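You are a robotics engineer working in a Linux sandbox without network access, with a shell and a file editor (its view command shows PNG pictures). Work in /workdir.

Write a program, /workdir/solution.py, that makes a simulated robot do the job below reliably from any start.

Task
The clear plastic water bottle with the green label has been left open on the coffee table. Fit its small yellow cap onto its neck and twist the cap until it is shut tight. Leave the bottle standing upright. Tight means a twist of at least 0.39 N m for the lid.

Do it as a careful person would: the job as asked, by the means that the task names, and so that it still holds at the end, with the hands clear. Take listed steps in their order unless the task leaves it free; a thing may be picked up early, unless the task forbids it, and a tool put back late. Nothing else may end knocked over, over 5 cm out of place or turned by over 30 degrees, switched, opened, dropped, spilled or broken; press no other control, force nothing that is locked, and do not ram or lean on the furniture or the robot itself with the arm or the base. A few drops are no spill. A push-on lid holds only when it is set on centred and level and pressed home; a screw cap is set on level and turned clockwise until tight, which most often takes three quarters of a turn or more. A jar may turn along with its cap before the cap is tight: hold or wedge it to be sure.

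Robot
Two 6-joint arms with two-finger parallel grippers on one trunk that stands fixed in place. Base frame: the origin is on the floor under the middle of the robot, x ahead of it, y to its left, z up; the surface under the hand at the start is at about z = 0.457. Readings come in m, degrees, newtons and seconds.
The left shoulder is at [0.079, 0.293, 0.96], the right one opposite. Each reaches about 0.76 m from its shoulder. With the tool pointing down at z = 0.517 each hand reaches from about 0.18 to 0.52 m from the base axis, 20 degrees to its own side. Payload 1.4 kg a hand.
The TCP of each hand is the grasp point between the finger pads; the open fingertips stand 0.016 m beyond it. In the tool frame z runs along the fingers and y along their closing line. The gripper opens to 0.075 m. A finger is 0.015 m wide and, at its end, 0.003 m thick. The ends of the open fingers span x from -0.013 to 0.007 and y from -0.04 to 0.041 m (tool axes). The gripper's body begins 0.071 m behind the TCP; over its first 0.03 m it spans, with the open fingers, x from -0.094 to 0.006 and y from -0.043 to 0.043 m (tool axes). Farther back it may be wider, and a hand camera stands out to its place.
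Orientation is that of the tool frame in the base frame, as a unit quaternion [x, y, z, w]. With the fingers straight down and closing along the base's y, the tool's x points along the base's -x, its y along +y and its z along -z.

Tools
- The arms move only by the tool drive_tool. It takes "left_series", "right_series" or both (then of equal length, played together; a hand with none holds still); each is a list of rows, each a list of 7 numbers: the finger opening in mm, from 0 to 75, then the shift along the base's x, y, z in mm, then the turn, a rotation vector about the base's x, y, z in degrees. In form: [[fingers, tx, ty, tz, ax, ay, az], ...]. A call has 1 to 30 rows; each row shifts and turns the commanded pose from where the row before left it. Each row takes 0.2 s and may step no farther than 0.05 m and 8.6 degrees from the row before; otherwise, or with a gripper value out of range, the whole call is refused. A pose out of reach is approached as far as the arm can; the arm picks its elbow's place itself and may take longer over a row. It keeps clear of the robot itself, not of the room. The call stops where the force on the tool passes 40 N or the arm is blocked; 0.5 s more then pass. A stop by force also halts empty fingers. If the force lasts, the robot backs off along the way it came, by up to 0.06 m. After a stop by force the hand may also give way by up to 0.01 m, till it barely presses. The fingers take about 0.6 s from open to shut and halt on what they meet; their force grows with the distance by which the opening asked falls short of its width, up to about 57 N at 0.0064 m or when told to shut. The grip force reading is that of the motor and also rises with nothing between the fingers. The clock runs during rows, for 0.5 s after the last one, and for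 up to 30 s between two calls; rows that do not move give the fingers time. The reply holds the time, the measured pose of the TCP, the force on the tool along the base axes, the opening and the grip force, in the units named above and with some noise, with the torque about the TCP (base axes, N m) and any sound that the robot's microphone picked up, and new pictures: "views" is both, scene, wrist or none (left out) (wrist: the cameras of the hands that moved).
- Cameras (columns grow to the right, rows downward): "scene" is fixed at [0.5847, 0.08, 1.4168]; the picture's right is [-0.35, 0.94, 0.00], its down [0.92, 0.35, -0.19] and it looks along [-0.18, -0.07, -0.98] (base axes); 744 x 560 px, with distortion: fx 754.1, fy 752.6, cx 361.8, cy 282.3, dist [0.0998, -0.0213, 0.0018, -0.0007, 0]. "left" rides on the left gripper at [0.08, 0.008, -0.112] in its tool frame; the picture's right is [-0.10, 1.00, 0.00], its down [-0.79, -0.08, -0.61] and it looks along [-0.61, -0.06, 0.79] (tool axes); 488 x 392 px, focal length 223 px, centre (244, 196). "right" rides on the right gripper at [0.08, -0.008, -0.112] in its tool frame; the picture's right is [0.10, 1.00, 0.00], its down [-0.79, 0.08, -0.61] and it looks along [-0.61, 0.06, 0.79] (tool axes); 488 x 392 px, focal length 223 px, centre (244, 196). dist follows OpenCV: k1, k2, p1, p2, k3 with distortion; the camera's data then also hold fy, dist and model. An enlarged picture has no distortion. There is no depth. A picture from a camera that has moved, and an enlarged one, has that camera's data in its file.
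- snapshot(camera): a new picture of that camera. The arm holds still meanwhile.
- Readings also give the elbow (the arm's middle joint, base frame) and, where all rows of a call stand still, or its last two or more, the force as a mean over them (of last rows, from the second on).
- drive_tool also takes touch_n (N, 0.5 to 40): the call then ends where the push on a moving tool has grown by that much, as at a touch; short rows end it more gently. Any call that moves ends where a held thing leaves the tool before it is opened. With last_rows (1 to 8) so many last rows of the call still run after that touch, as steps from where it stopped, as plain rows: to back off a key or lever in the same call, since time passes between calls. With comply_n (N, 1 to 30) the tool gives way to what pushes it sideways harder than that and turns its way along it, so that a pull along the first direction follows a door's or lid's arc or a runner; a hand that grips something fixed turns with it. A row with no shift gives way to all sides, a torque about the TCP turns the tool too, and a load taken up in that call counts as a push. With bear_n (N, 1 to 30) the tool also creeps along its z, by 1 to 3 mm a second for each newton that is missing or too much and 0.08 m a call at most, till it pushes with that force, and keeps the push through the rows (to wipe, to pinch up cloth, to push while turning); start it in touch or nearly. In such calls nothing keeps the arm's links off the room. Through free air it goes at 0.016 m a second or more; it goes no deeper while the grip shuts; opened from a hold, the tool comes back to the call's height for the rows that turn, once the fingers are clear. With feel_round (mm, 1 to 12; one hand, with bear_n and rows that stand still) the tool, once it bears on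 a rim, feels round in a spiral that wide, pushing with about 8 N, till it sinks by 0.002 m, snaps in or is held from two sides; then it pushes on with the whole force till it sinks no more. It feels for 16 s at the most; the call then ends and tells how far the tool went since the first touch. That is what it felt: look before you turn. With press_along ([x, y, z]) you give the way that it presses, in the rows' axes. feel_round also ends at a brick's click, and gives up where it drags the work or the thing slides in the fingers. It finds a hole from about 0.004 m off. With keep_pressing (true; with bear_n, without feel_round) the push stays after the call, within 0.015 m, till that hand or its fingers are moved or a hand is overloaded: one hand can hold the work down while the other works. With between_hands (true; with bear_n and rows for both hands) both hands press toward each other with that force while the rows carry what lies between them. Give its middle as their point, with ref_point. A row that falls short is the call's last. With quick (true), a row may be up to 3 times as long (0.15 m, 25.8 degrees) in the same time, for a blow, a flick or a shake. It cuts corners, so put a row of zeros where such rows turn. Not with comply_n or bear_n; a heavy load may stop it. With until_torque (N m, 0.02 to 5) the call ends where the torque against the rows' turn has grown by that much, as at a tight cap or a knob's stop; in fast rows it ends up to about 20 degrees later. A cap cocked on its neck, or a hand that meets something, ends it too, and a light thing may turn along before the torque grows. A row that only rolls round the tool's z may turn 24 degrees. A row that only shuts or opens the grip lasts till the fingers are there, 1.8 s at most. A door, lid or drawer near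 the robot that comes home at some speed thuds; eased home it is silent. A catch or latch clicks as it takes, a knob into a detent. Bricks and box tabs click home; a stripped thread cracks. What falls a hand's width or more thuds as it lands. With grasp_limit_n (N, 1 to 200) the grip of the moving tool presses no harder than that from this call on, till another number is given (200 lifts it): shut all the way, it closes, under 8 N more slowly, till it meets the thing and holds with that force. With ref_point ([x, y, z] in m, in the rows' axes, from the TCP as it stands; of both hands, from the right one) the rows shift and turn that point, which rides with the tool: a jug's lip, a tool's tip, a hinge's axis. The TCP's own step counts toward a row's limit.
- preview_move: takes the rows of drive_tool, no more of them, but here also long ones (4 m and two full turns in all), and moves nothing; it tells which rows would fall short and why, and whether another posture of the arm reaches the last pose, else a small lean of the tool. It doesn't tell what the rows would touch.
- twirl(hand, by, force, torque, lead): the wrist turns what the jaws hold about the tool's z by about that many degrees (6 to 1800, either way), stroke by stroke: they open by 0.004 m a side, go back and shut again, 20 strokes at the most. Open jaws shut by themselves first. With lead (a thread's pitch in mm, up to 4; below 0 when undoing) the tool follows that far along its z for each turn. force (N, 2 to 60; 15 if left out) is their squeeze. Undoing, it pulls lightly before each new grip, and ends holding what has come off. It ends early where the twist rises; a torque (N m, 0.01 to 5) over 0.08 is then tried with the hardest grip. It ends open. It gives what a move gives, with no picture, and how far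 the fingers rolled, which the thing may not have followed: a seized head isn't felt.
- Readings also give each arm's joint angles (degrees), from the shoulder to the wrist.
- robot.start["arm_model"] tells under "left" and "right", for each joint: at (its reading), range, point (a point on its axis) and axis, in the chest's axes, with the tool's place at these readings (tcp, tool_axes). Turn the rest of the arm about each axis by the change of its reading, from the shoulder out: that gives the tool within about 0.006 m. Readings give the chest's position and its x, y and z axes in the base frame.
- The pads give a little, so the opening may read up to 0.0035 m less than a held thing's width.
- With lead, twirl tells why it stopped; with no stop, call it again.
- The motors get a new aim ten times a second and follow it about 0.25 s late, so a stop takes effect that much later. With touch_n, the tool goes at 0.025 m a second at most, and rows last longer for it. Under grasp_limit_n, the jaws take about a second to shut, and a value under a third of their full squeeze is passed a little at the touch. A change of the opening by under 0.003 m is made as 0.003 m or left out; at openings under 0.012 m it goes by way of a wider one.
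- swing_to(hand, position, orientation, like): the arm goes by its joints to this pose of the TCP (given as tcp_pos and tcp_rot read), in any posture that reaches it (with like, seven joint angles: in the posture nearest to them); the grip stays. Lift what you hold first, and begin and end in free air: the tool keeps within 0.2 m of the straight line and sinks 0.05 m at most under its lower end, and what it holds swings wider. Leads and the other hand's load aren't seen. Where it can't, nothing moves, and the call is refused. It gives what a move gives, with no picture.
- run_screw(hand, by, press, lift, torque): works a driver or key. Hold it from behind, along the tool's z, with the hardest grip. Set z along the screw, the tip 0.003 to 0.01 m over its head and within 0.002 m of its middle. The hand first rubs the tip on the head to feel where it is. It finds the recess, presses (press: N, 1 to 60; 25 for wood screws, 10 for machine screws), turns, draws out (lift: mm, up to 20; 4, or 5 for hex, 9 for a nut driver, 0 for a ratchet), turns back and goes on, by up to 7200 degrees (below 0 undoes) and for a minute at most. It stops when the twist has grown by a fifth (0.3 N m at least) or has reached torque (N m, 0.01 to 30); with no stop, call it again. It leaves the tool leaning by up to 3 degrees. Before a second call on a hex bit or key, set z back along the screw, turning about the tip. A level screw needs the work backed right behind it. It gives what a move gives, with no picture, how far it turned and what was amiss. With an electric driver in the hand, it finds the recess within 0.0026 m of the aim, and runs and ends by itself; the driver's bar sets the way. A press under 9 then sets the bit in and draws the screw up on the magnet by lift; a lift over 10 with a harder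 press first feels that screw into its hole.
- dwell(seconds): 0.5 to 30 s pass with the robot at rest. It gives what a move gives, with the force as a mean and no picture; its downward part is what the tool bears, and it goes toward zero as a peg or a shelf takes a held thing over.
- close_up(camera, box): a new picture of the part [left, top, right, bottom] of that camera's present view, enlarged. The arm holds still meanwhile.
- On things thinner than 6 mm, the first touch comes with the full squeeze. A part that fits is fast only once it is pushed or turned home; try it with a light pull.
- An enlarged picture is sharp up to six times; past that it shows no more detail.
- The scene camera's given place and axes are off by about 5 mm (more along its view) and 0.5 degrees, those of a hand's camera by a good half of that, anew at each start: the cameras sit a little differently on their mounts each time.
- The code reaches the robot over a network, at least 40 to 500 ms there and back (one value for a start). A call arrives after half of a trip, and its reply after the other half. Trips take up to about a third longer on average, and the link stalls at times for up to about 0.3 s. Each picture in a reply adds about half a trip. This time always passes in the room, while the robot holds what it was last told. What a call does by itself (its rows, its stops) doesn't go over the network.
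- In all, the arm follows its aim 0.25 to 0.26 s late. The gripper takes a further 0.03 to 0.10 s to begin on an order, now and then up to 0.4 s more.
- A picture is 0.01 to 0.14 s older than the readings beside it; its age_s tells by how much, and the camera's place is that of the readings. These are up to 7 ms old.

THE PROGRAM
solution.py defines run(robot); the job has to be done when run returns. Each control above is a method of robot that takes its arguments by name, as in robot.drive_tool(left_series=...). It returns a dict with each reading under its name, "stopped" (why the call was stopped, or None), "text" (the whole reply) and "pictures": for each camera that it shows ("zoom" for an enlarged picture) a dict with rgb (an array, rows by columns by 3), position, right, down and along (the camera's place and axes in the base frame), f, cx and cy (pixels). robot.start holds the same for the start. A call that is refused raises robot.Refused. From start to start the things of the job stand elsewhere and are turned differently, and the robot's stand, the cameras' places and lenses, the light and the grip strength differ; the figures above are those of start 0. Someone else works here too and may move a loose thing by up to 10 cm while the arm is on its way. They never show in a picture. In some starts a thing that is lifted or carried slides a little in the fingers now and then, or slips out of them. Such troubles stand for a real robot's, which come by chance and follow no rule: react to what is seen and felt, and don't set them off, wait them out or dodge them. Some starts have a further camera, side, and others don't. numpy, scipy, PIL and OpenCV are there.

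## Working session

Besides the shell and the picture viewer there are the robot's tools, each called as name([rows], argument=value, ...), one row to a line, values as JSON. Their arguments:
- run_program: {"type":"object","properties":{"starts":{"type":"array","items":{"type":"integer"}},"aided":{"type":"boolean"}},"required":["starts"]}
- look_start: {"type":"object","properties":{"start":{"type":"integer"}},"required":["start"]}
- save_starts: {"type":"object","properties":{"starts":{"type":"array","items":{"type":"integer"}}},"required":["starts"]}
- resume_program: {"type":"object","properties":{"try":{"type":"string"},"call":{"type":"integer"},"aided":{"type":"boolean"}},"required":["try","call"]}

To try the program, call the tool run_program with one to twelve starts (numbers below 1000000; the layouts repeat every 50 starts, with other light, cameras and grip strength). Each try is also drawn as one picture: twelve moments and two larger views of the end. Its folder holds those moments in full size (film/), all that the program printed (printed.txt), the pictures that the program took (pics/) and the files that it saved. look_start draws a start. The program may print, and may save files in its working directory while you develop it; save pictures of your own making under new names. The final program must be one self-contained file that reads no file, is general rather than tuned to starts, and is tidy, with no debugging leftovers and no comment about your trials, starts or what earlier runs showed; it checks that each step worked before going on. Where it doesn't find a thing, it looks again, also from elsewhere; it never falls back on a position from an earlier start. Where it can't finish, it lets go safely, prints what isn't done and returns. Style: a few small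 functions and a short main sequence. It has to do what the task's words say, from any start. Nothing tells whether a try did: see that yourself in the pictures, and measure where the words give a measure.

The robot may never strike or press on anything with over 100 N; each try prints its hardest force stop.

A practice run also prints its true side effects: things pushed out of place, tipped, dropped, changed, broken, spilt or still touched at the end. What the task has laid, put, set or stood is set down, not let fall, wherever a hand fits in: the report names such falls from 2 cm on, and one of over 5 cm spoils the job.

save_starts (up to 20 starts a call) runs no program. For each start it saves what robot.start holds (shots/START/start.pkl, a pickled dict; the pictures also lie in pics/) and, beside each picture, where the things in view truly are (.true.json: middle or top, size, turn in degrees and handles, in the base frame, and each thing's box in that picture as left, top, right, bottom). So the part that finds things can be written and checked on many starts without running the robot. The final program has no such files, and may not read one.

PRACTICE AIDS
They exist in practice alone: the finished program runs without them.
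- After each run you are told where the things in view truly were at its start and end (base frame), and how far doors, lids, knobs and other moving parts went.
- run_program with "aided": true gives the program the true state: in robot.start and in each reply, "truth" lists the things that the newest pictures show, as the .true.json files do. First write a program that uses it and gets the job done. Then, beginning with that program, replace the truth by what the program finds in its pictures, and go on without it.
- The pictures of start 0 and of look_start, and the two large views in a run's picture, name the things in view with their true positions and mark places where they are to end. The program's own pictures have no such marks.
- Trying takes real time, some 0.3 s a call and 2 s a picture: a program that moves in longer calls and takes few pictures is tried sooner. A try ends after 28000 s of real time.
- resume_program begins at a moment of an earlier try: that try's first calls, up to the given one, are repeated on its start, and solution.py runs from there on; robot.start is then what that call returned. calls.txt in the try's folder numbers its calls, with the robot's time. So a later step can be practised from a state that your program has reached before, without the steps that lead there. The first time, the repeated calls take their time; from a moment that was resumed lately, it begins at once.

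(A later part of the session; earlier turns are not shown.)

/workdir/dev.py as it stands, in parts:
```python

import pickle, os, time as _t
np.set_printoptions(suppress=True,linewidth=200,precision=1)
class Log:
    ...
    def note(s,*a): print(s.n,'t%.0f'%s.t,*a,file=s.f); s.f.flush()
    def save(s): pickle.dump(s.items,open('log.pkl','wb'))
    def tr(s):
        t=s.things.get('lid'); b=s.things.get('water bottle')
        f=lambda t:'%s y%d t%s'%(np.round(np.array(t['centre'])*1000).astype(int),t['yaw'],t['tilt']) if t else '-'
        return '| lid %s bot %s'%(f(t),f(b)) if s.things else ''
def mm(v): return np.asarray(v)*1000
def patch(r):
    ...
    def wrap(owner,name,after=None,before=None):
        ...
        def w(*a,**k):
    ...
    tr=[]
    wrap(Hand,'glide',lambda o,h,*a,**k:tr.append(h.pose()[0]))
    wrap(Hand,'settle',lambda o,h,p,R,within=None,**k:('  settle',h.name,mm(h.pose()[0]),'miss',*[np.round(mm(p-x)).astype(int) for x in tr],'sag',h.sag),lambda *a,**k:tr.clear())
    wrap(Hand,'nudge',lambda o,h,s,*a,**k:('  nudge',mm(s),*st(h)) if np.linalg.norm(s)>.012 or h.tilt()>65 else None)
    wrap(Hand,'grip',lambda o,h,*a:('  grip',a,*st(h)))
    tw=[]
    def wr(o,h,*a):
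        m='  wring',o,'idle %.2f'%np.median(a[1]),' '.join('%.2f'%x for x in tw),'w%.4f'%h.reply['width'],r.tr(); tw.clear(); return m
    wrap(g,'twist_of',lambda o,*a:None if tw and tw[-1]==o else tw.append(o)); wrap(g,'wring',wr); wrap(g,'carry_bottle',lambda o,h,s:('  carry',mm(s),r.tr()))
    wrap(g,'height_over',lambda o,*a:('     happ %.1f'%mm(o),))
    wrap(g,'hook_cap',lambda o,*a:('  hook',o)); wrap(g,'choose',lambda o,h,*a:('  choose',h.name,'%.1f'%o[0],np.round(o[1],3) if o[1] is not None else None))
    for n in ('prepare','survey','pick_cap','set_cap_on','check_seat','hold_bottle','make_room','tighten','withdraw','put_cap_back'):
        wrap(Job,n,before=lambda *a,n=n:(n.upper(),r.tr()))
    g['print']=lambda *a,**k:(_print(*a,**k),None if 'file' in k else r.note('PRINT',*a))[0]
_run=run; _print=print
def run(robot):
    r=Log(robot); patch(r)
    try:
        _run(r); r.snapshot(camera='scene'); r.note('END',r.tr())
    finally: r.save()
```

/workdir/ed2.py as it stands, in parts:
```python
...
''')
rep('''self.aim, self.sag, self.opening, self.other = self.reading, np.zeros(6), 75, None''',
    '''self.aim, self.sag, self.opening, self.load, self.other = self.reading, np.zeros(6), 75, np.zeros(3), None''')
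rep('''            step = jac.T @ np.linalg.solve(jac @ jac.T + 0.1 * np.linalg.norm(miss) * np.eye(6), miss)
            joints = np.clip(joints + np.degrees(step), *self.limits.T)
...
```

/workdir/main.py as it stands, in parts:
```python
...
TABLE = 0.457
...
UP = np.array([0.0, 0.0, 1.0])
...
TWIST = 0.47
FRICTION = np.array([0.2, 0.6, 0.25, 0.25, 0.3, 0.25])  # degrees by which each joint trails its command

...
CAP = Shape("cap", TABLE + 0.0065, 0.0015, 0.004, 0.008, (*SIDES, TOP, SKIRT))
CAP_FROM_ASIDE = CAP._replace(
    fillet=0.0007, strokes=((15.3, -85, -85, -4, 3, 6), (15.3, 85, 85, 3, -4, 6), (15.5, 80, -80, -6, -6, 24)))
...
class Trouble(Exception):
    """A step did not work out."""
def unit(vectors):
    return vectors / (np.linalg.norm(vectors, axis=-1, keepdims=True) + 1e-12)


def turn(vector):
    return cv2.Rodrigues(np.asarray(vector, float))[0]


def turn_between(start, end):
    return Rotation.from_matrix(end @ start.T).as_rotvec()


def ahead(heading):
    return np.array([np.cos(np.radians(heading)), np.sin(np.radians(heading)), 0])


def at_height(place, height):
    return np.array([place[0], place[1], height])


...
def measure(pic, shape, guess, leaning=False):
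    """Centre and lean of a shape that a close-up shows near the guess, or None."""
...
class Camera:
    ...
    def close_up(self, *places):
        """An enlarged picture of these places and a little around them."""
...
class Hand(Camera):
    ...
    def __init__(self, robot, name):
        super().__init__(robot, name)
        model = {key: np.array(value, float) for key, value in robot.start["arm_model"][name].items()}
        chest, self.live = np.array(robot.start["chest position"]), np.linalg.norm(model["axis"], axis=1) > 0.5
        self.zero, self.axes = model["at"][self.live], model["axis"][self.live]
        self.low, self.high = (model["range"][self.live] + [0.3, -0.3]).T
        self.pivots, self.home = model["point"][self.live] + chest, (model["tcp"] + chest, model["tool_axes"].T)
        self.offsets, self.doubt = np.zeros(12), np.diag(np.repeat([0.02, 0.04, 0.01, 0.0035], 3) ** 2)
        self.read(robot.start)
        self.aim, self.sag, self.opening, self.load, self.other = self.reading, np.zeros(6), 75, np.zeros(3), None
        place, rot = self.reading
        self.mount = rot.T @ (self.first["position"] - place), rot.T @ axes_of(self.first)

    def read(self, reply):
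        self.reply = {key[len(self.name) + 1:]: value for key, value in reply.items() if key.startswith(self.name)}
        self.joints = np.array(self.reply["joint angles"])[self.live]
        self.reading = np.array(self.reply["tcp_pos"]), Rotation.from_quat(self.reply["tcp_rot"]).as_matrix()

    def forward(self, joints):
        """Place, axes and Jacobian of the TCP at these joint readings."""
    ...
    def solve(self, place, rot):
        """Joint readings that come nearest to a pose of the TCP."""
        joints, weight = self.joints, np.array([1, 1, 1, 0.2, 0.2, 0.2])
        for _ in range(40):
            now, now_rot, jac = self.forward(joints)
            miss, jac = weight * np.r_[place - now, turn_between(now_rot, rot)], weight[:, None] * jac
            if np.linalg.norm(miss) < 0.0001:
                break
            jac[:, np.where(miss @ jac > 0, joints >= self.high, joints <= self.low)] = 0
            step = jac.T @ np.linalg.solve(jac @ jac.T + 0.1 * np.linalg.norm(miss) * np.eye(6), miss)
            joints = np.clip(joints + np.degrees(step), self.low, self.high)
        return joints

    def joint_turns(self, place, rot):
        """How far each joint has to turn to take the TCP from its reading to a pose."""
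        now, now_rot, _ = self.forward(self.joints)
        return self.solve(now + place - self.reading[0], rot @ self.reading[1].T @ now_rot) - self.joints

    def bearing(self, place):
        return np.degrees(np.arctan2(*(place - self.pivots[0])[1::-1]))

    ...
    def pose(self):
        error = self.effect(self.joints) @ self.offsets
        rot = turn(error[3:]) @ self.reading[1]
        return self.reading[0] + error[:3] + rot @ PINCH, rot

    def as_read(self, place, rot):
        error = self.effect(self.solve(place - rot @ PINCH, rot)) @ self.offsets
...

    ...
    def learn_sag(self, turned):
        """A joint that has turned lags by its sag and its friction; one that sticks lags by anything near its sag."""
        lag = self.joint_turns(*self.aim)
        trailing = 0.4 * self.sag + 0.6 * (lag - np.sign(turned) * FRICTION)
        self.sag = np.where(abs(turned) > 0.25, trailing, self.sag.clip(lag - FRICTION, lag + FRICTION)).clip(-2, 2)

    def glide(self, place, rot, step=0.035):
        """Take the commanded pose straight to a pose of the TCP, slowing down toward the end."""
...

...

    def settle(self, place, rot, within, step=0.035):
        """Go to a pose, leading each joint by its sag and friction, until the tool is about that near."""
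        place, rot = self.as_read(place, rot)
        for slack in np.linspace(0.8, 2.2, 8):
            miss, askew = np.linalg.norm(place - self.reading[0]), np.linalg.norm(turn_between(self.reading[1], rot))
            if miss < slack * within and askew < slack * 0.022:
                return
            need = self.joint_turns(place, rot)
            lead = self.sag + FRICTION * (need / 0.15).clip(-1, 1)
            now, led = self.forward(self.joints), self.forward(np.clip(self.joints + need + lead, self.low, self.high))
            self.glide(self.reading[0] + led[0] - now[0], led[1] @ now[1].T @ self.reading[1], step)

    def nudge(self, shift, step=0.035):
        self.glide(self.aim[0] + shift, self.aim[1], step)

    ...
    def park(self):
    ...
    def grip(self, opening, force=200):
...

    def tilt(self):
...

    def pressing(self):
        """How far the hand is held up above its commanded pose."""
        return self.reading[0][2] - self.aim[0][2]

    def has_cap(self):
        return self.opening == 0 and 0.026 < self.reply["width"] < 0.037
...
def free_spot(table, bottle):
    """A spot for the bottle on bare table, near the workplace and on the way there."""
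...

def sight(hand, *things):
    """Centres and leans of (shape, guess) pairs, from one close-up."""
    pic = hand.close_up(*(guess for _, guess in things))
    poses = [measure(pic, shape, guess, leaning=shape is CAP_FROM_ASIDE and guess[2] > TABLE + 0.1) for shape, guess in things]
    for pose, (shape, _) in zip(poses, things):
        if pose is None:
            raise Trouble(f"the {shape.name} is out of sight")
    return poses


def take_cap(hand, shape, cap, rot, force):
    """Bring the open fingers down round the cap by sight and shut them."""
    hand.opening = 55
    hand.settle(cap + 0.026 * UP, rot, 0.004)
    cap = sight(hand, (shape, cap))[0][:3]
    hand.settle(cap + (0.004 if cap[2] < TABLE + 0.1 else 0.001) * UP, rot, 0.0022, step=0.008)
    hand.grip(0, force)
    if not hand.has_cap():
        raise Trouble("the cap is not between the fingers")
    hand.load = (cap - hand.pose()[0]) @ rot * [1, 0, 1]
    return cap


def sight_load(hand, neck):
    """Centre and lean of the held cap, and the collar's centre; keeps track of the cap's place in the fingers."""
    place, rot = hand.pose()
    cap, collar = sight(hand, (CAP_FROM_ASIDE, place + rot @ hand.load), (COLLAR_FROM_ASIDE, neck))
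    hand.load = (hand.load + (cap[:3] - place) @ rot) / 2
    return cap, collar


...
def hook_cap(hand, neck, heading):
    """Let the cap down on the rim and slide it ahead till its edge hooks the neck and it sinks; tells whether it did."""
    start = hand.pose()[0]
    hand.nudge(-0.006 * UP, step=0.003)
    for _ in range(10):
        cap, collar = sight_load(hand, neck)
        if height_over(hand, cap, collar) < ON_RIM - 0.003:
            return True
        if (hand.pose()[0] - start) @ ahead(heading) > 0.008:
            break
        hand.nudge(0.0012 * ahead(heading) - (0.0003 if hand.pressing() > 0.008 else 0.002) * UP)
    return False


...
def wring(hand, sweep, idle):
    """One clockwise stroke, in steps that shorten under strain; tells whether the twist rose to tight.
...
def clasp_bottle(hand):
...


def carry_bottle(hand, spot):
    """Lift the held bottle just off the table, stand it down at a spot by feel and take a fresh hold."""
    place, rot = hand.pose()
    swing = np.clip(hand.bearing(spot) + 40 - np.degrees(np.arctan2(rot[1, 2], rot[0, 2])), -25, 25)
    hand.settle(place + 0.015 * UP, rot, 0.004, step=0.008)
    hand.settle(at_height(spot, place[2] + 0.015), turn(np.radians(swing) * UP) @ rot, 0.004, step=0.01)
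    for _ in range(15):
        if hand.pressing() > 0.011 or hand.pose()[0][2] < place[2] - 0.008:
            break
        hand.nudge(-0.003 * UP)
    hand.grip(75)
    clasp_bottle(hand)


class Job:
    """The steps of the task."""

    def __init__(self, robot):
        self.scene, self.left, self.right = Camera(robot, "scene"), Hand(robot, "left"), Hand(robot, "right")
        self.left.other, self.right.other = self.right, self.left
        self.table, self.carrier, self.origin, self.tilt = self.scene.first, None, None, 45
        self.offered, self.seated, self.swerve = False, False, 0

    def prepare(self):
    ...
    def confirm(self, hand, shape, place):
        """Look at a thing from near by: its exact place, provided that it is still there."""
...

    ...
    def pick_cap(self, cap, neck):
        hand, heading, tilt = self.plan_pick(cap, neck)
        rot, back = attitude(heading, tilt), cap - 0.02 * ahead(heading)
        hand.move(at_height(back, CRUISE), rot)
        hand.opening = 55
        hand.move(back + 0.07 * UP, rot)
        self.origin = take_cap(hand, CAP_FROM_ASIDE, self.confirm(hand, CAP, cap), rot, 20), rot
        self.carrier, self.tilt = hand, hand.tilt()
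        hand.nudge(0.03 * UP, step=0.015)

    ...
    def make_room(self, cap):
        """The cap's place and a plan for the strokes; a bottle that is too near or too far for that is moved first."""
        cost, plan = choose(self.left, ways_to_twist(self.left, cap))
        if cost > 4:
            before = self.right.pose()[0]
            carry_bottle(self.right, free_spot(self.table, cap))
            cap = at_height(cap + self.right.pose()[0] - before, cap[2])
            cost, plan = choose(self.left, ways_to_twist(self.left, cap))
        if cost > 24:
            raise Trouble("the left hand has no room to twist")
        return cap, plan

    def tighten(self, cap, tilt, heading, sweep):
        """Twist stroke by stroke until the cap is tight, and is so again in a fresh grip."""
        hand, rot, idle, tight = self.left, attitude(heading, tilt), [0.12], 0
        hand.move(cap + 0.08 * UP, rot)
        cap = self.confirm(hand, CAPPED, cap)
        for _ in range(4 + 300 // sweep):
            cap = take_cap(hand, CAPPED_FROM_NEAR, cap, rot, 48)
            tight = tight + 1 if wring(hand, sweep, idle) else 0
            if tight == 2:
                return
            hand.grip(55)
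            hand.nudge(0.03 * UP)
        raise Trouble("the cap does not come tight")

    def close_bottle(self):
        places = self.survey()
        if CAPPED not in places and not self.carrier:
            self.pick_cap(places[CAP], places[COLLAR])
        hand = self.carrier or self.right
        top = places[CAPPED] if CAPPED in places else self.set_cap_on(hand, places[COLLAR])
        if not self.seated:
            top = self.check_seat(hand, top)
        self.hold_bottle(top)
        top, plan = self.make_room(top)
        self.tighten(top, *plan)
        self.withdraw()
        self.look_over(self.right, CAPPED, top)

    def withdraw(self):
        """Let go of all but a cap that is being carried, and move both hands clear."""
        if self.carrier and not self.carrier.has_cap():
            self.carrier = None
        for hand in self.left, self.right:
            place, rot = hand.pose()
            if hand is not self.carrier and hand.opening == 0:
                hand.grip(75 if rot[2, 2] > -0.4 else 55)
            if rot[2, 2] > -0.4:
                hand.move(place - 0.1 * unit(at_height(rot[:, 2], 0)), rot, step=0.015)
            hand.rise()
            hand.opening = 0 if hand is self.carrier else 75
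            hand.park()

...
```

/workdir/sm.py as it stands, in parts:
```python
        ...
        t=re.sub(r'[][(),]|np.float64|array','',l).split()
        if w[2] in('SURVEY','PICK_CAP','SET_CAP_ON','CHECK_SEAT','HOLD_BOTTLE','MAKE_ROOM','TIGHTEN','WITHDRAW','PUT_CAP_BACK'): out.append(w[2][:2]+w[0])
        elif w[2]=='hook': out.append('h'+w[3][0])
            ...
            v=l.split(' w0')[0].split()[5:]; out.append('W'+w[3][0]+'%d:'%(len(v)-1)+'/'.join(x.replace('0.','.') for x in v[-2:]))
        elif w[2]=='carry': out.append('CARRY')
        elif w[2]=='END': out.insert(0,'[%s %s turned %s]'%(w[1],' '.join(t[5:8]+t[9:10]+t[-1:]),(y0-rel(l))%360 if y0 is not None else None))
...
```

```bash
cd /workdir && cp main.py main_v6.py && cat > ed3.py <<'E'
s=open('main.py').read()
def rep(a,b):
    global s
    assert s.count(a)==1,(s.count(a),a)
    s=s.replace(a,b)
def between(a,b,new):
    global s
    i=s.index(a); j=s.index(b,i); s=s[:i]+new+s[j:]
rep('''FRICTION = np''','''BOTTLE_WEIGHT = 4.5
STIFFNESS = np.array([80, 80, 80, 10, 10, 10])  # N m for each radian by which a joint gives
FRICTION = np''')
rep('''        self.aim, self.sag, self.opening, self.load, self.other = self.reading, np.zeros(6), 75, np.zeros(3), None
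''','''        self.aim, self.sag, self.opening, self.other = self.reading, np.zeros(6), 75, None
        self.load, self.weight = np.zeros(3), 0
''')
rep('np.array([1, 1, 1, 0.2, 0.2, 0.2])','np.array([1, 1, 3, 0.2, 0.2, 0.2])')
rep('"""Joint readings that come nearest to a pose of the TCP."""','"""Joint readings that come nearest to a pose of the TCP; its height counts most."""')
rep('''    def bearing(self, place):''','''    def reading_at(self, joints):
        """The pose of the TCP that would be read at these joint angles."""
        now, then = self.forward(self.joints), self.forward(joints)
        return self.reading[0] + then[0] - now[0], then[1] @ now[1].T @ self.reading[1]

    def droop(self, joints):
        """How far the joints give under the weight that is carried."""
        return np.degrees(self.weight * self.forward(joints)[2][2] / STIFFNESS)

    def bearing(self, place):''')
rep("        lag = self.joint_turns(*self.aim)\n","        lag = self.joint_turns(*self.aim) - self.droop(self.joints)\n")
between('    def settle(','    def nudge(','''    def settle(self, place, rot, within, step=0.035):
        """Go about that near to a pose, or to the nearest in reach, leading the joints by sag, droop and friction."""
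        target = self.as_read(place, rot)
        for slack in np.linspace(1, 2.2, 7):
            need = self.joint_turns(*target)
            lead = self.sag + self.droop(self.joints + need) + FRICTION * (need / 0.15).clip(-1, 1)
            command = self.solve(*self.forward(self.joints + need + lead)[:2])
            place, rot = self.reading_at(command - lead)
            self.glide(*self.reading_at(command), step)
            miss, askew = np.linalg.norm(place - self.reading[0]), np.linalg.norm(turn_between(self.reading[1], rot))
            if miss < slack * within and askew < slack * (0.01 + 5 * within):
                return

''')
rep('''    def pressing(self):
        """How far the hand is held up above its commanded pose."""
        return self.reading[0][2] - self.aim[0][2]

''','''    def heading(self):
        return np.degrees(np.arctan2(*self.pose()[1][1::-1, 2]))

''')
between('def sight(','def take_cap(','''def sight(hand, *things):
    """Centres and leans of (shape, guess) pairs, from one close-up."""
    for _ in range(3):
        pic = hand.close_up(*(guess for _, guess in things))
        poses = [measure(pic, shape, guess, shape is CAP_FROM_ASIDE and guess[2] > TABLE + 0.1) for shape, guess in things]
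        lost = [shape.name for pose, (shape, _) in zip(poses, things) if pose is None]
        if not lost:
            return poses
    raise Trouble(f"the {lost[0]} is out of sight")


''')
rep("    hand.settle(cap + 0.026 * UP, rot, 0.004)\n","    hand.settle(cap + 0.026 * UP, rot, 0.004, step=0.02)\n")
rep("(0.004 if cap[2] < TABLE + 0.1 else 0.001)","(0.003 if cap[2] < TABLE + 0.1 else 0.001)")
rep('''        hand.nudge(0.0012 * ahead(heading) - (0.0003 if hand.pressing() > 0.008 else 0.002) * UP)
''','''        sink = 0.0003 if hand.reading[0][2] - hand.aim[0][2] > 0.008 else 0.002
        hand.nudge(0.0012 * ahead(heading) + 0.7 * aside * ((collar - cap)[:3] @ aside) - sink * UP)
''')
rep("    start = hand.pose()[0]\n    hand.nudge(-0.006","    start, aside = hand.pose()[0], ahead(heading + 90)\n    hand.nudge(-0.006")
between('def carry_bottle(','class Job','''def carry_bottle(hand, spot, heading):
    """Lift the held bottle just off the table and stand it down at a spot; tells how far it went."""
    (place, rot), sag = hand.pose(), hand.sag
    spot, turned = at_height(spot, place[2]), turn(np.radians(heading - hand.heading()) * UP) @ rot
    hand.weight = BOTTLE_WEIGHT
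    hand.settle(place + 0.015 * UP, rot, 0.005, step=0.008)
    hand.settle(spot + 0.015 * UP, turned, 0.005, step=0.01)
    hand.settle(spot, turned, 0.02, step=0.004)
    hand.weight, hand.sag = 0, sag
    hand.settle(spot - 0.002 * UP, turned, 0.02, step=0.008)
    return at_height(hand.pose()[0] - place, 0)


''')
rep('''        self.origin = take_cap(hand, CAP_FROM_ASIDE, self.confirm(hand, CAP, cap), rot, 20), rot
        self.carrier, self.tilt = hand, hand.tilt()
''','''        cap = take_cap(hand, CAP_FROM_ASIDE, self.confirm(hand, CAP, cap), rot, 20)
        if hand.load[2] > 0.006:
            cap = draw_cap_nearer(hand, rot)
        self.carrier, self.tilt, self.origin = hand, hand.tilt(), (cap, rot)
''')
rep('''def sight_load(''','''def draw_cap_nearer(hand, rot):
    """Slide a cap that only the very fingertips have reached toward the arm, and take it afresh."""
    hand.settle(hand.pose()[0] - 0.025 * ahead(hand.heading()), rot, 0.004, step=0.008)
    cap = at_height(hand.pose()[0] + rot @ hand.load, CAP.height)
    hand.grip(55)
    return take_cap(hand, CAP_FROM_ASIDE, cap, rot, 20)


def sight_load(''')
rep('''            before = self.right.pose()[0]
            carry_bottle(self.right, free_spot(self.table, cap))
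            cap = at_height(cap + self.right.pose()[0] - before, cap[2])
''','''            hand, spot = self.right, free_spot(self.table, cap)
            self.stand = self.stand or (hand.pose()[0], hand.heading())
            cap = cap + carry_bottle(hand, spot, hand.bearing(spot) + 40)
            hand.grip(75)
            clasp_bottle(hand)
''')
rep('''            tight = tight + 1 if wring(hand, sweep, idle) else 0
            if tight == 2:
                return
            hand.grip(55)
            hand.nudge(0.03 * UP)
        raise Trouble("the cap does not come tight")
''','''            tight = tight + 1 if wring(hand, sweep, idle) else 0
            hand.grip(55)
            hand.nudge(0.03 * UP)
            if tight == 2:
                self.tight = True
                return
        raise Trouble("the cap does not come tight")

    def put_bottle_back(self, cap):
        """Stand the shut bottle just short of where it stood; gives the cap's place."""
        place, heading = self.stand
        self.left.park()
        cap = cap + carry_bottle(self.right, place + 0.025 * unit(at_height(cap - place, 0)), heading)
        self.stand = None
        return cap
''')
rep('''        top, plan = self.make_room(top)
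        self.tighten(top, *plan)
''','''        if not self.tight:
            top, plan = self.make_room(top)
            self.tighten(top, *plan)
        if self.stand:
            top = self.put_bottle_back(top)
''')
rep('''        self.table, self.carrier, self.origin, self.tilt = self.scene.first, None, None, 45
        self.offered, self.seated, self.swerve = False, False, 0
''','''        self.table, self.carrier, self.origin, self.stand, self.tilt = self.scene.first, None, None, None, 45
        self.offered, self.seated, self.tight, self.swerve = False, False, False, 0
''')
rep('''                hand.grip(75 if rot[2, 2] > -0.4 else 55)
''','''                hand.grip(75 if rot[2, 2] > -0.4 else 55)
                hand.weight = 0
''')
open('main.py','w').write(s)
d=open('dev.py').read()
d=d.replace("lambda o,h,s:('  carry',mm(s),r.tr())","lambda o,h,s,*a:('  carry',mm(s),r.tr())")
d=d.replace("'tighten',","'tighten','put_bottle_back',")
d=d.replace("    g['print']=","    wrap(g,'draw_cap_nearer',before=lambda h,*a:('  DRAW',mm(h.load)))\n    if os.path.exists('/workdir/stop.txt'): wrap(Job,open('/workdir/stop.txt').read().strip(),before=lambda *a,**k:(r.note('ENDS',mm(a[0].right.load),r.tr()),sys.exit()))\n    g['print']=")
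d=d.replace("import pickle, os,","import pickle, os, sys,").replace("    finally: r.save()","    except SystemExit: pass\n    finally: r.save()")
open('dev.py','w').write(d)
m=open('sm.py').read()
m=m.replace("'TIGHTEN',","'TIGHTEN','PUT_BOTTLE_BACK',").replace("        elif w[2]=='carry'","        elif w[2] in('DRAW','ENDS'): out.append(' '.join(t[2:6]))\n        elif w[2]=='carry'")
open('sm.py','w').write(m)
E
python3 ed3.py && cat main.py dev.py > solution.py && python3 -c "import solution" && echo set_cap_on > stop.txt
```

```text
(no output)
```

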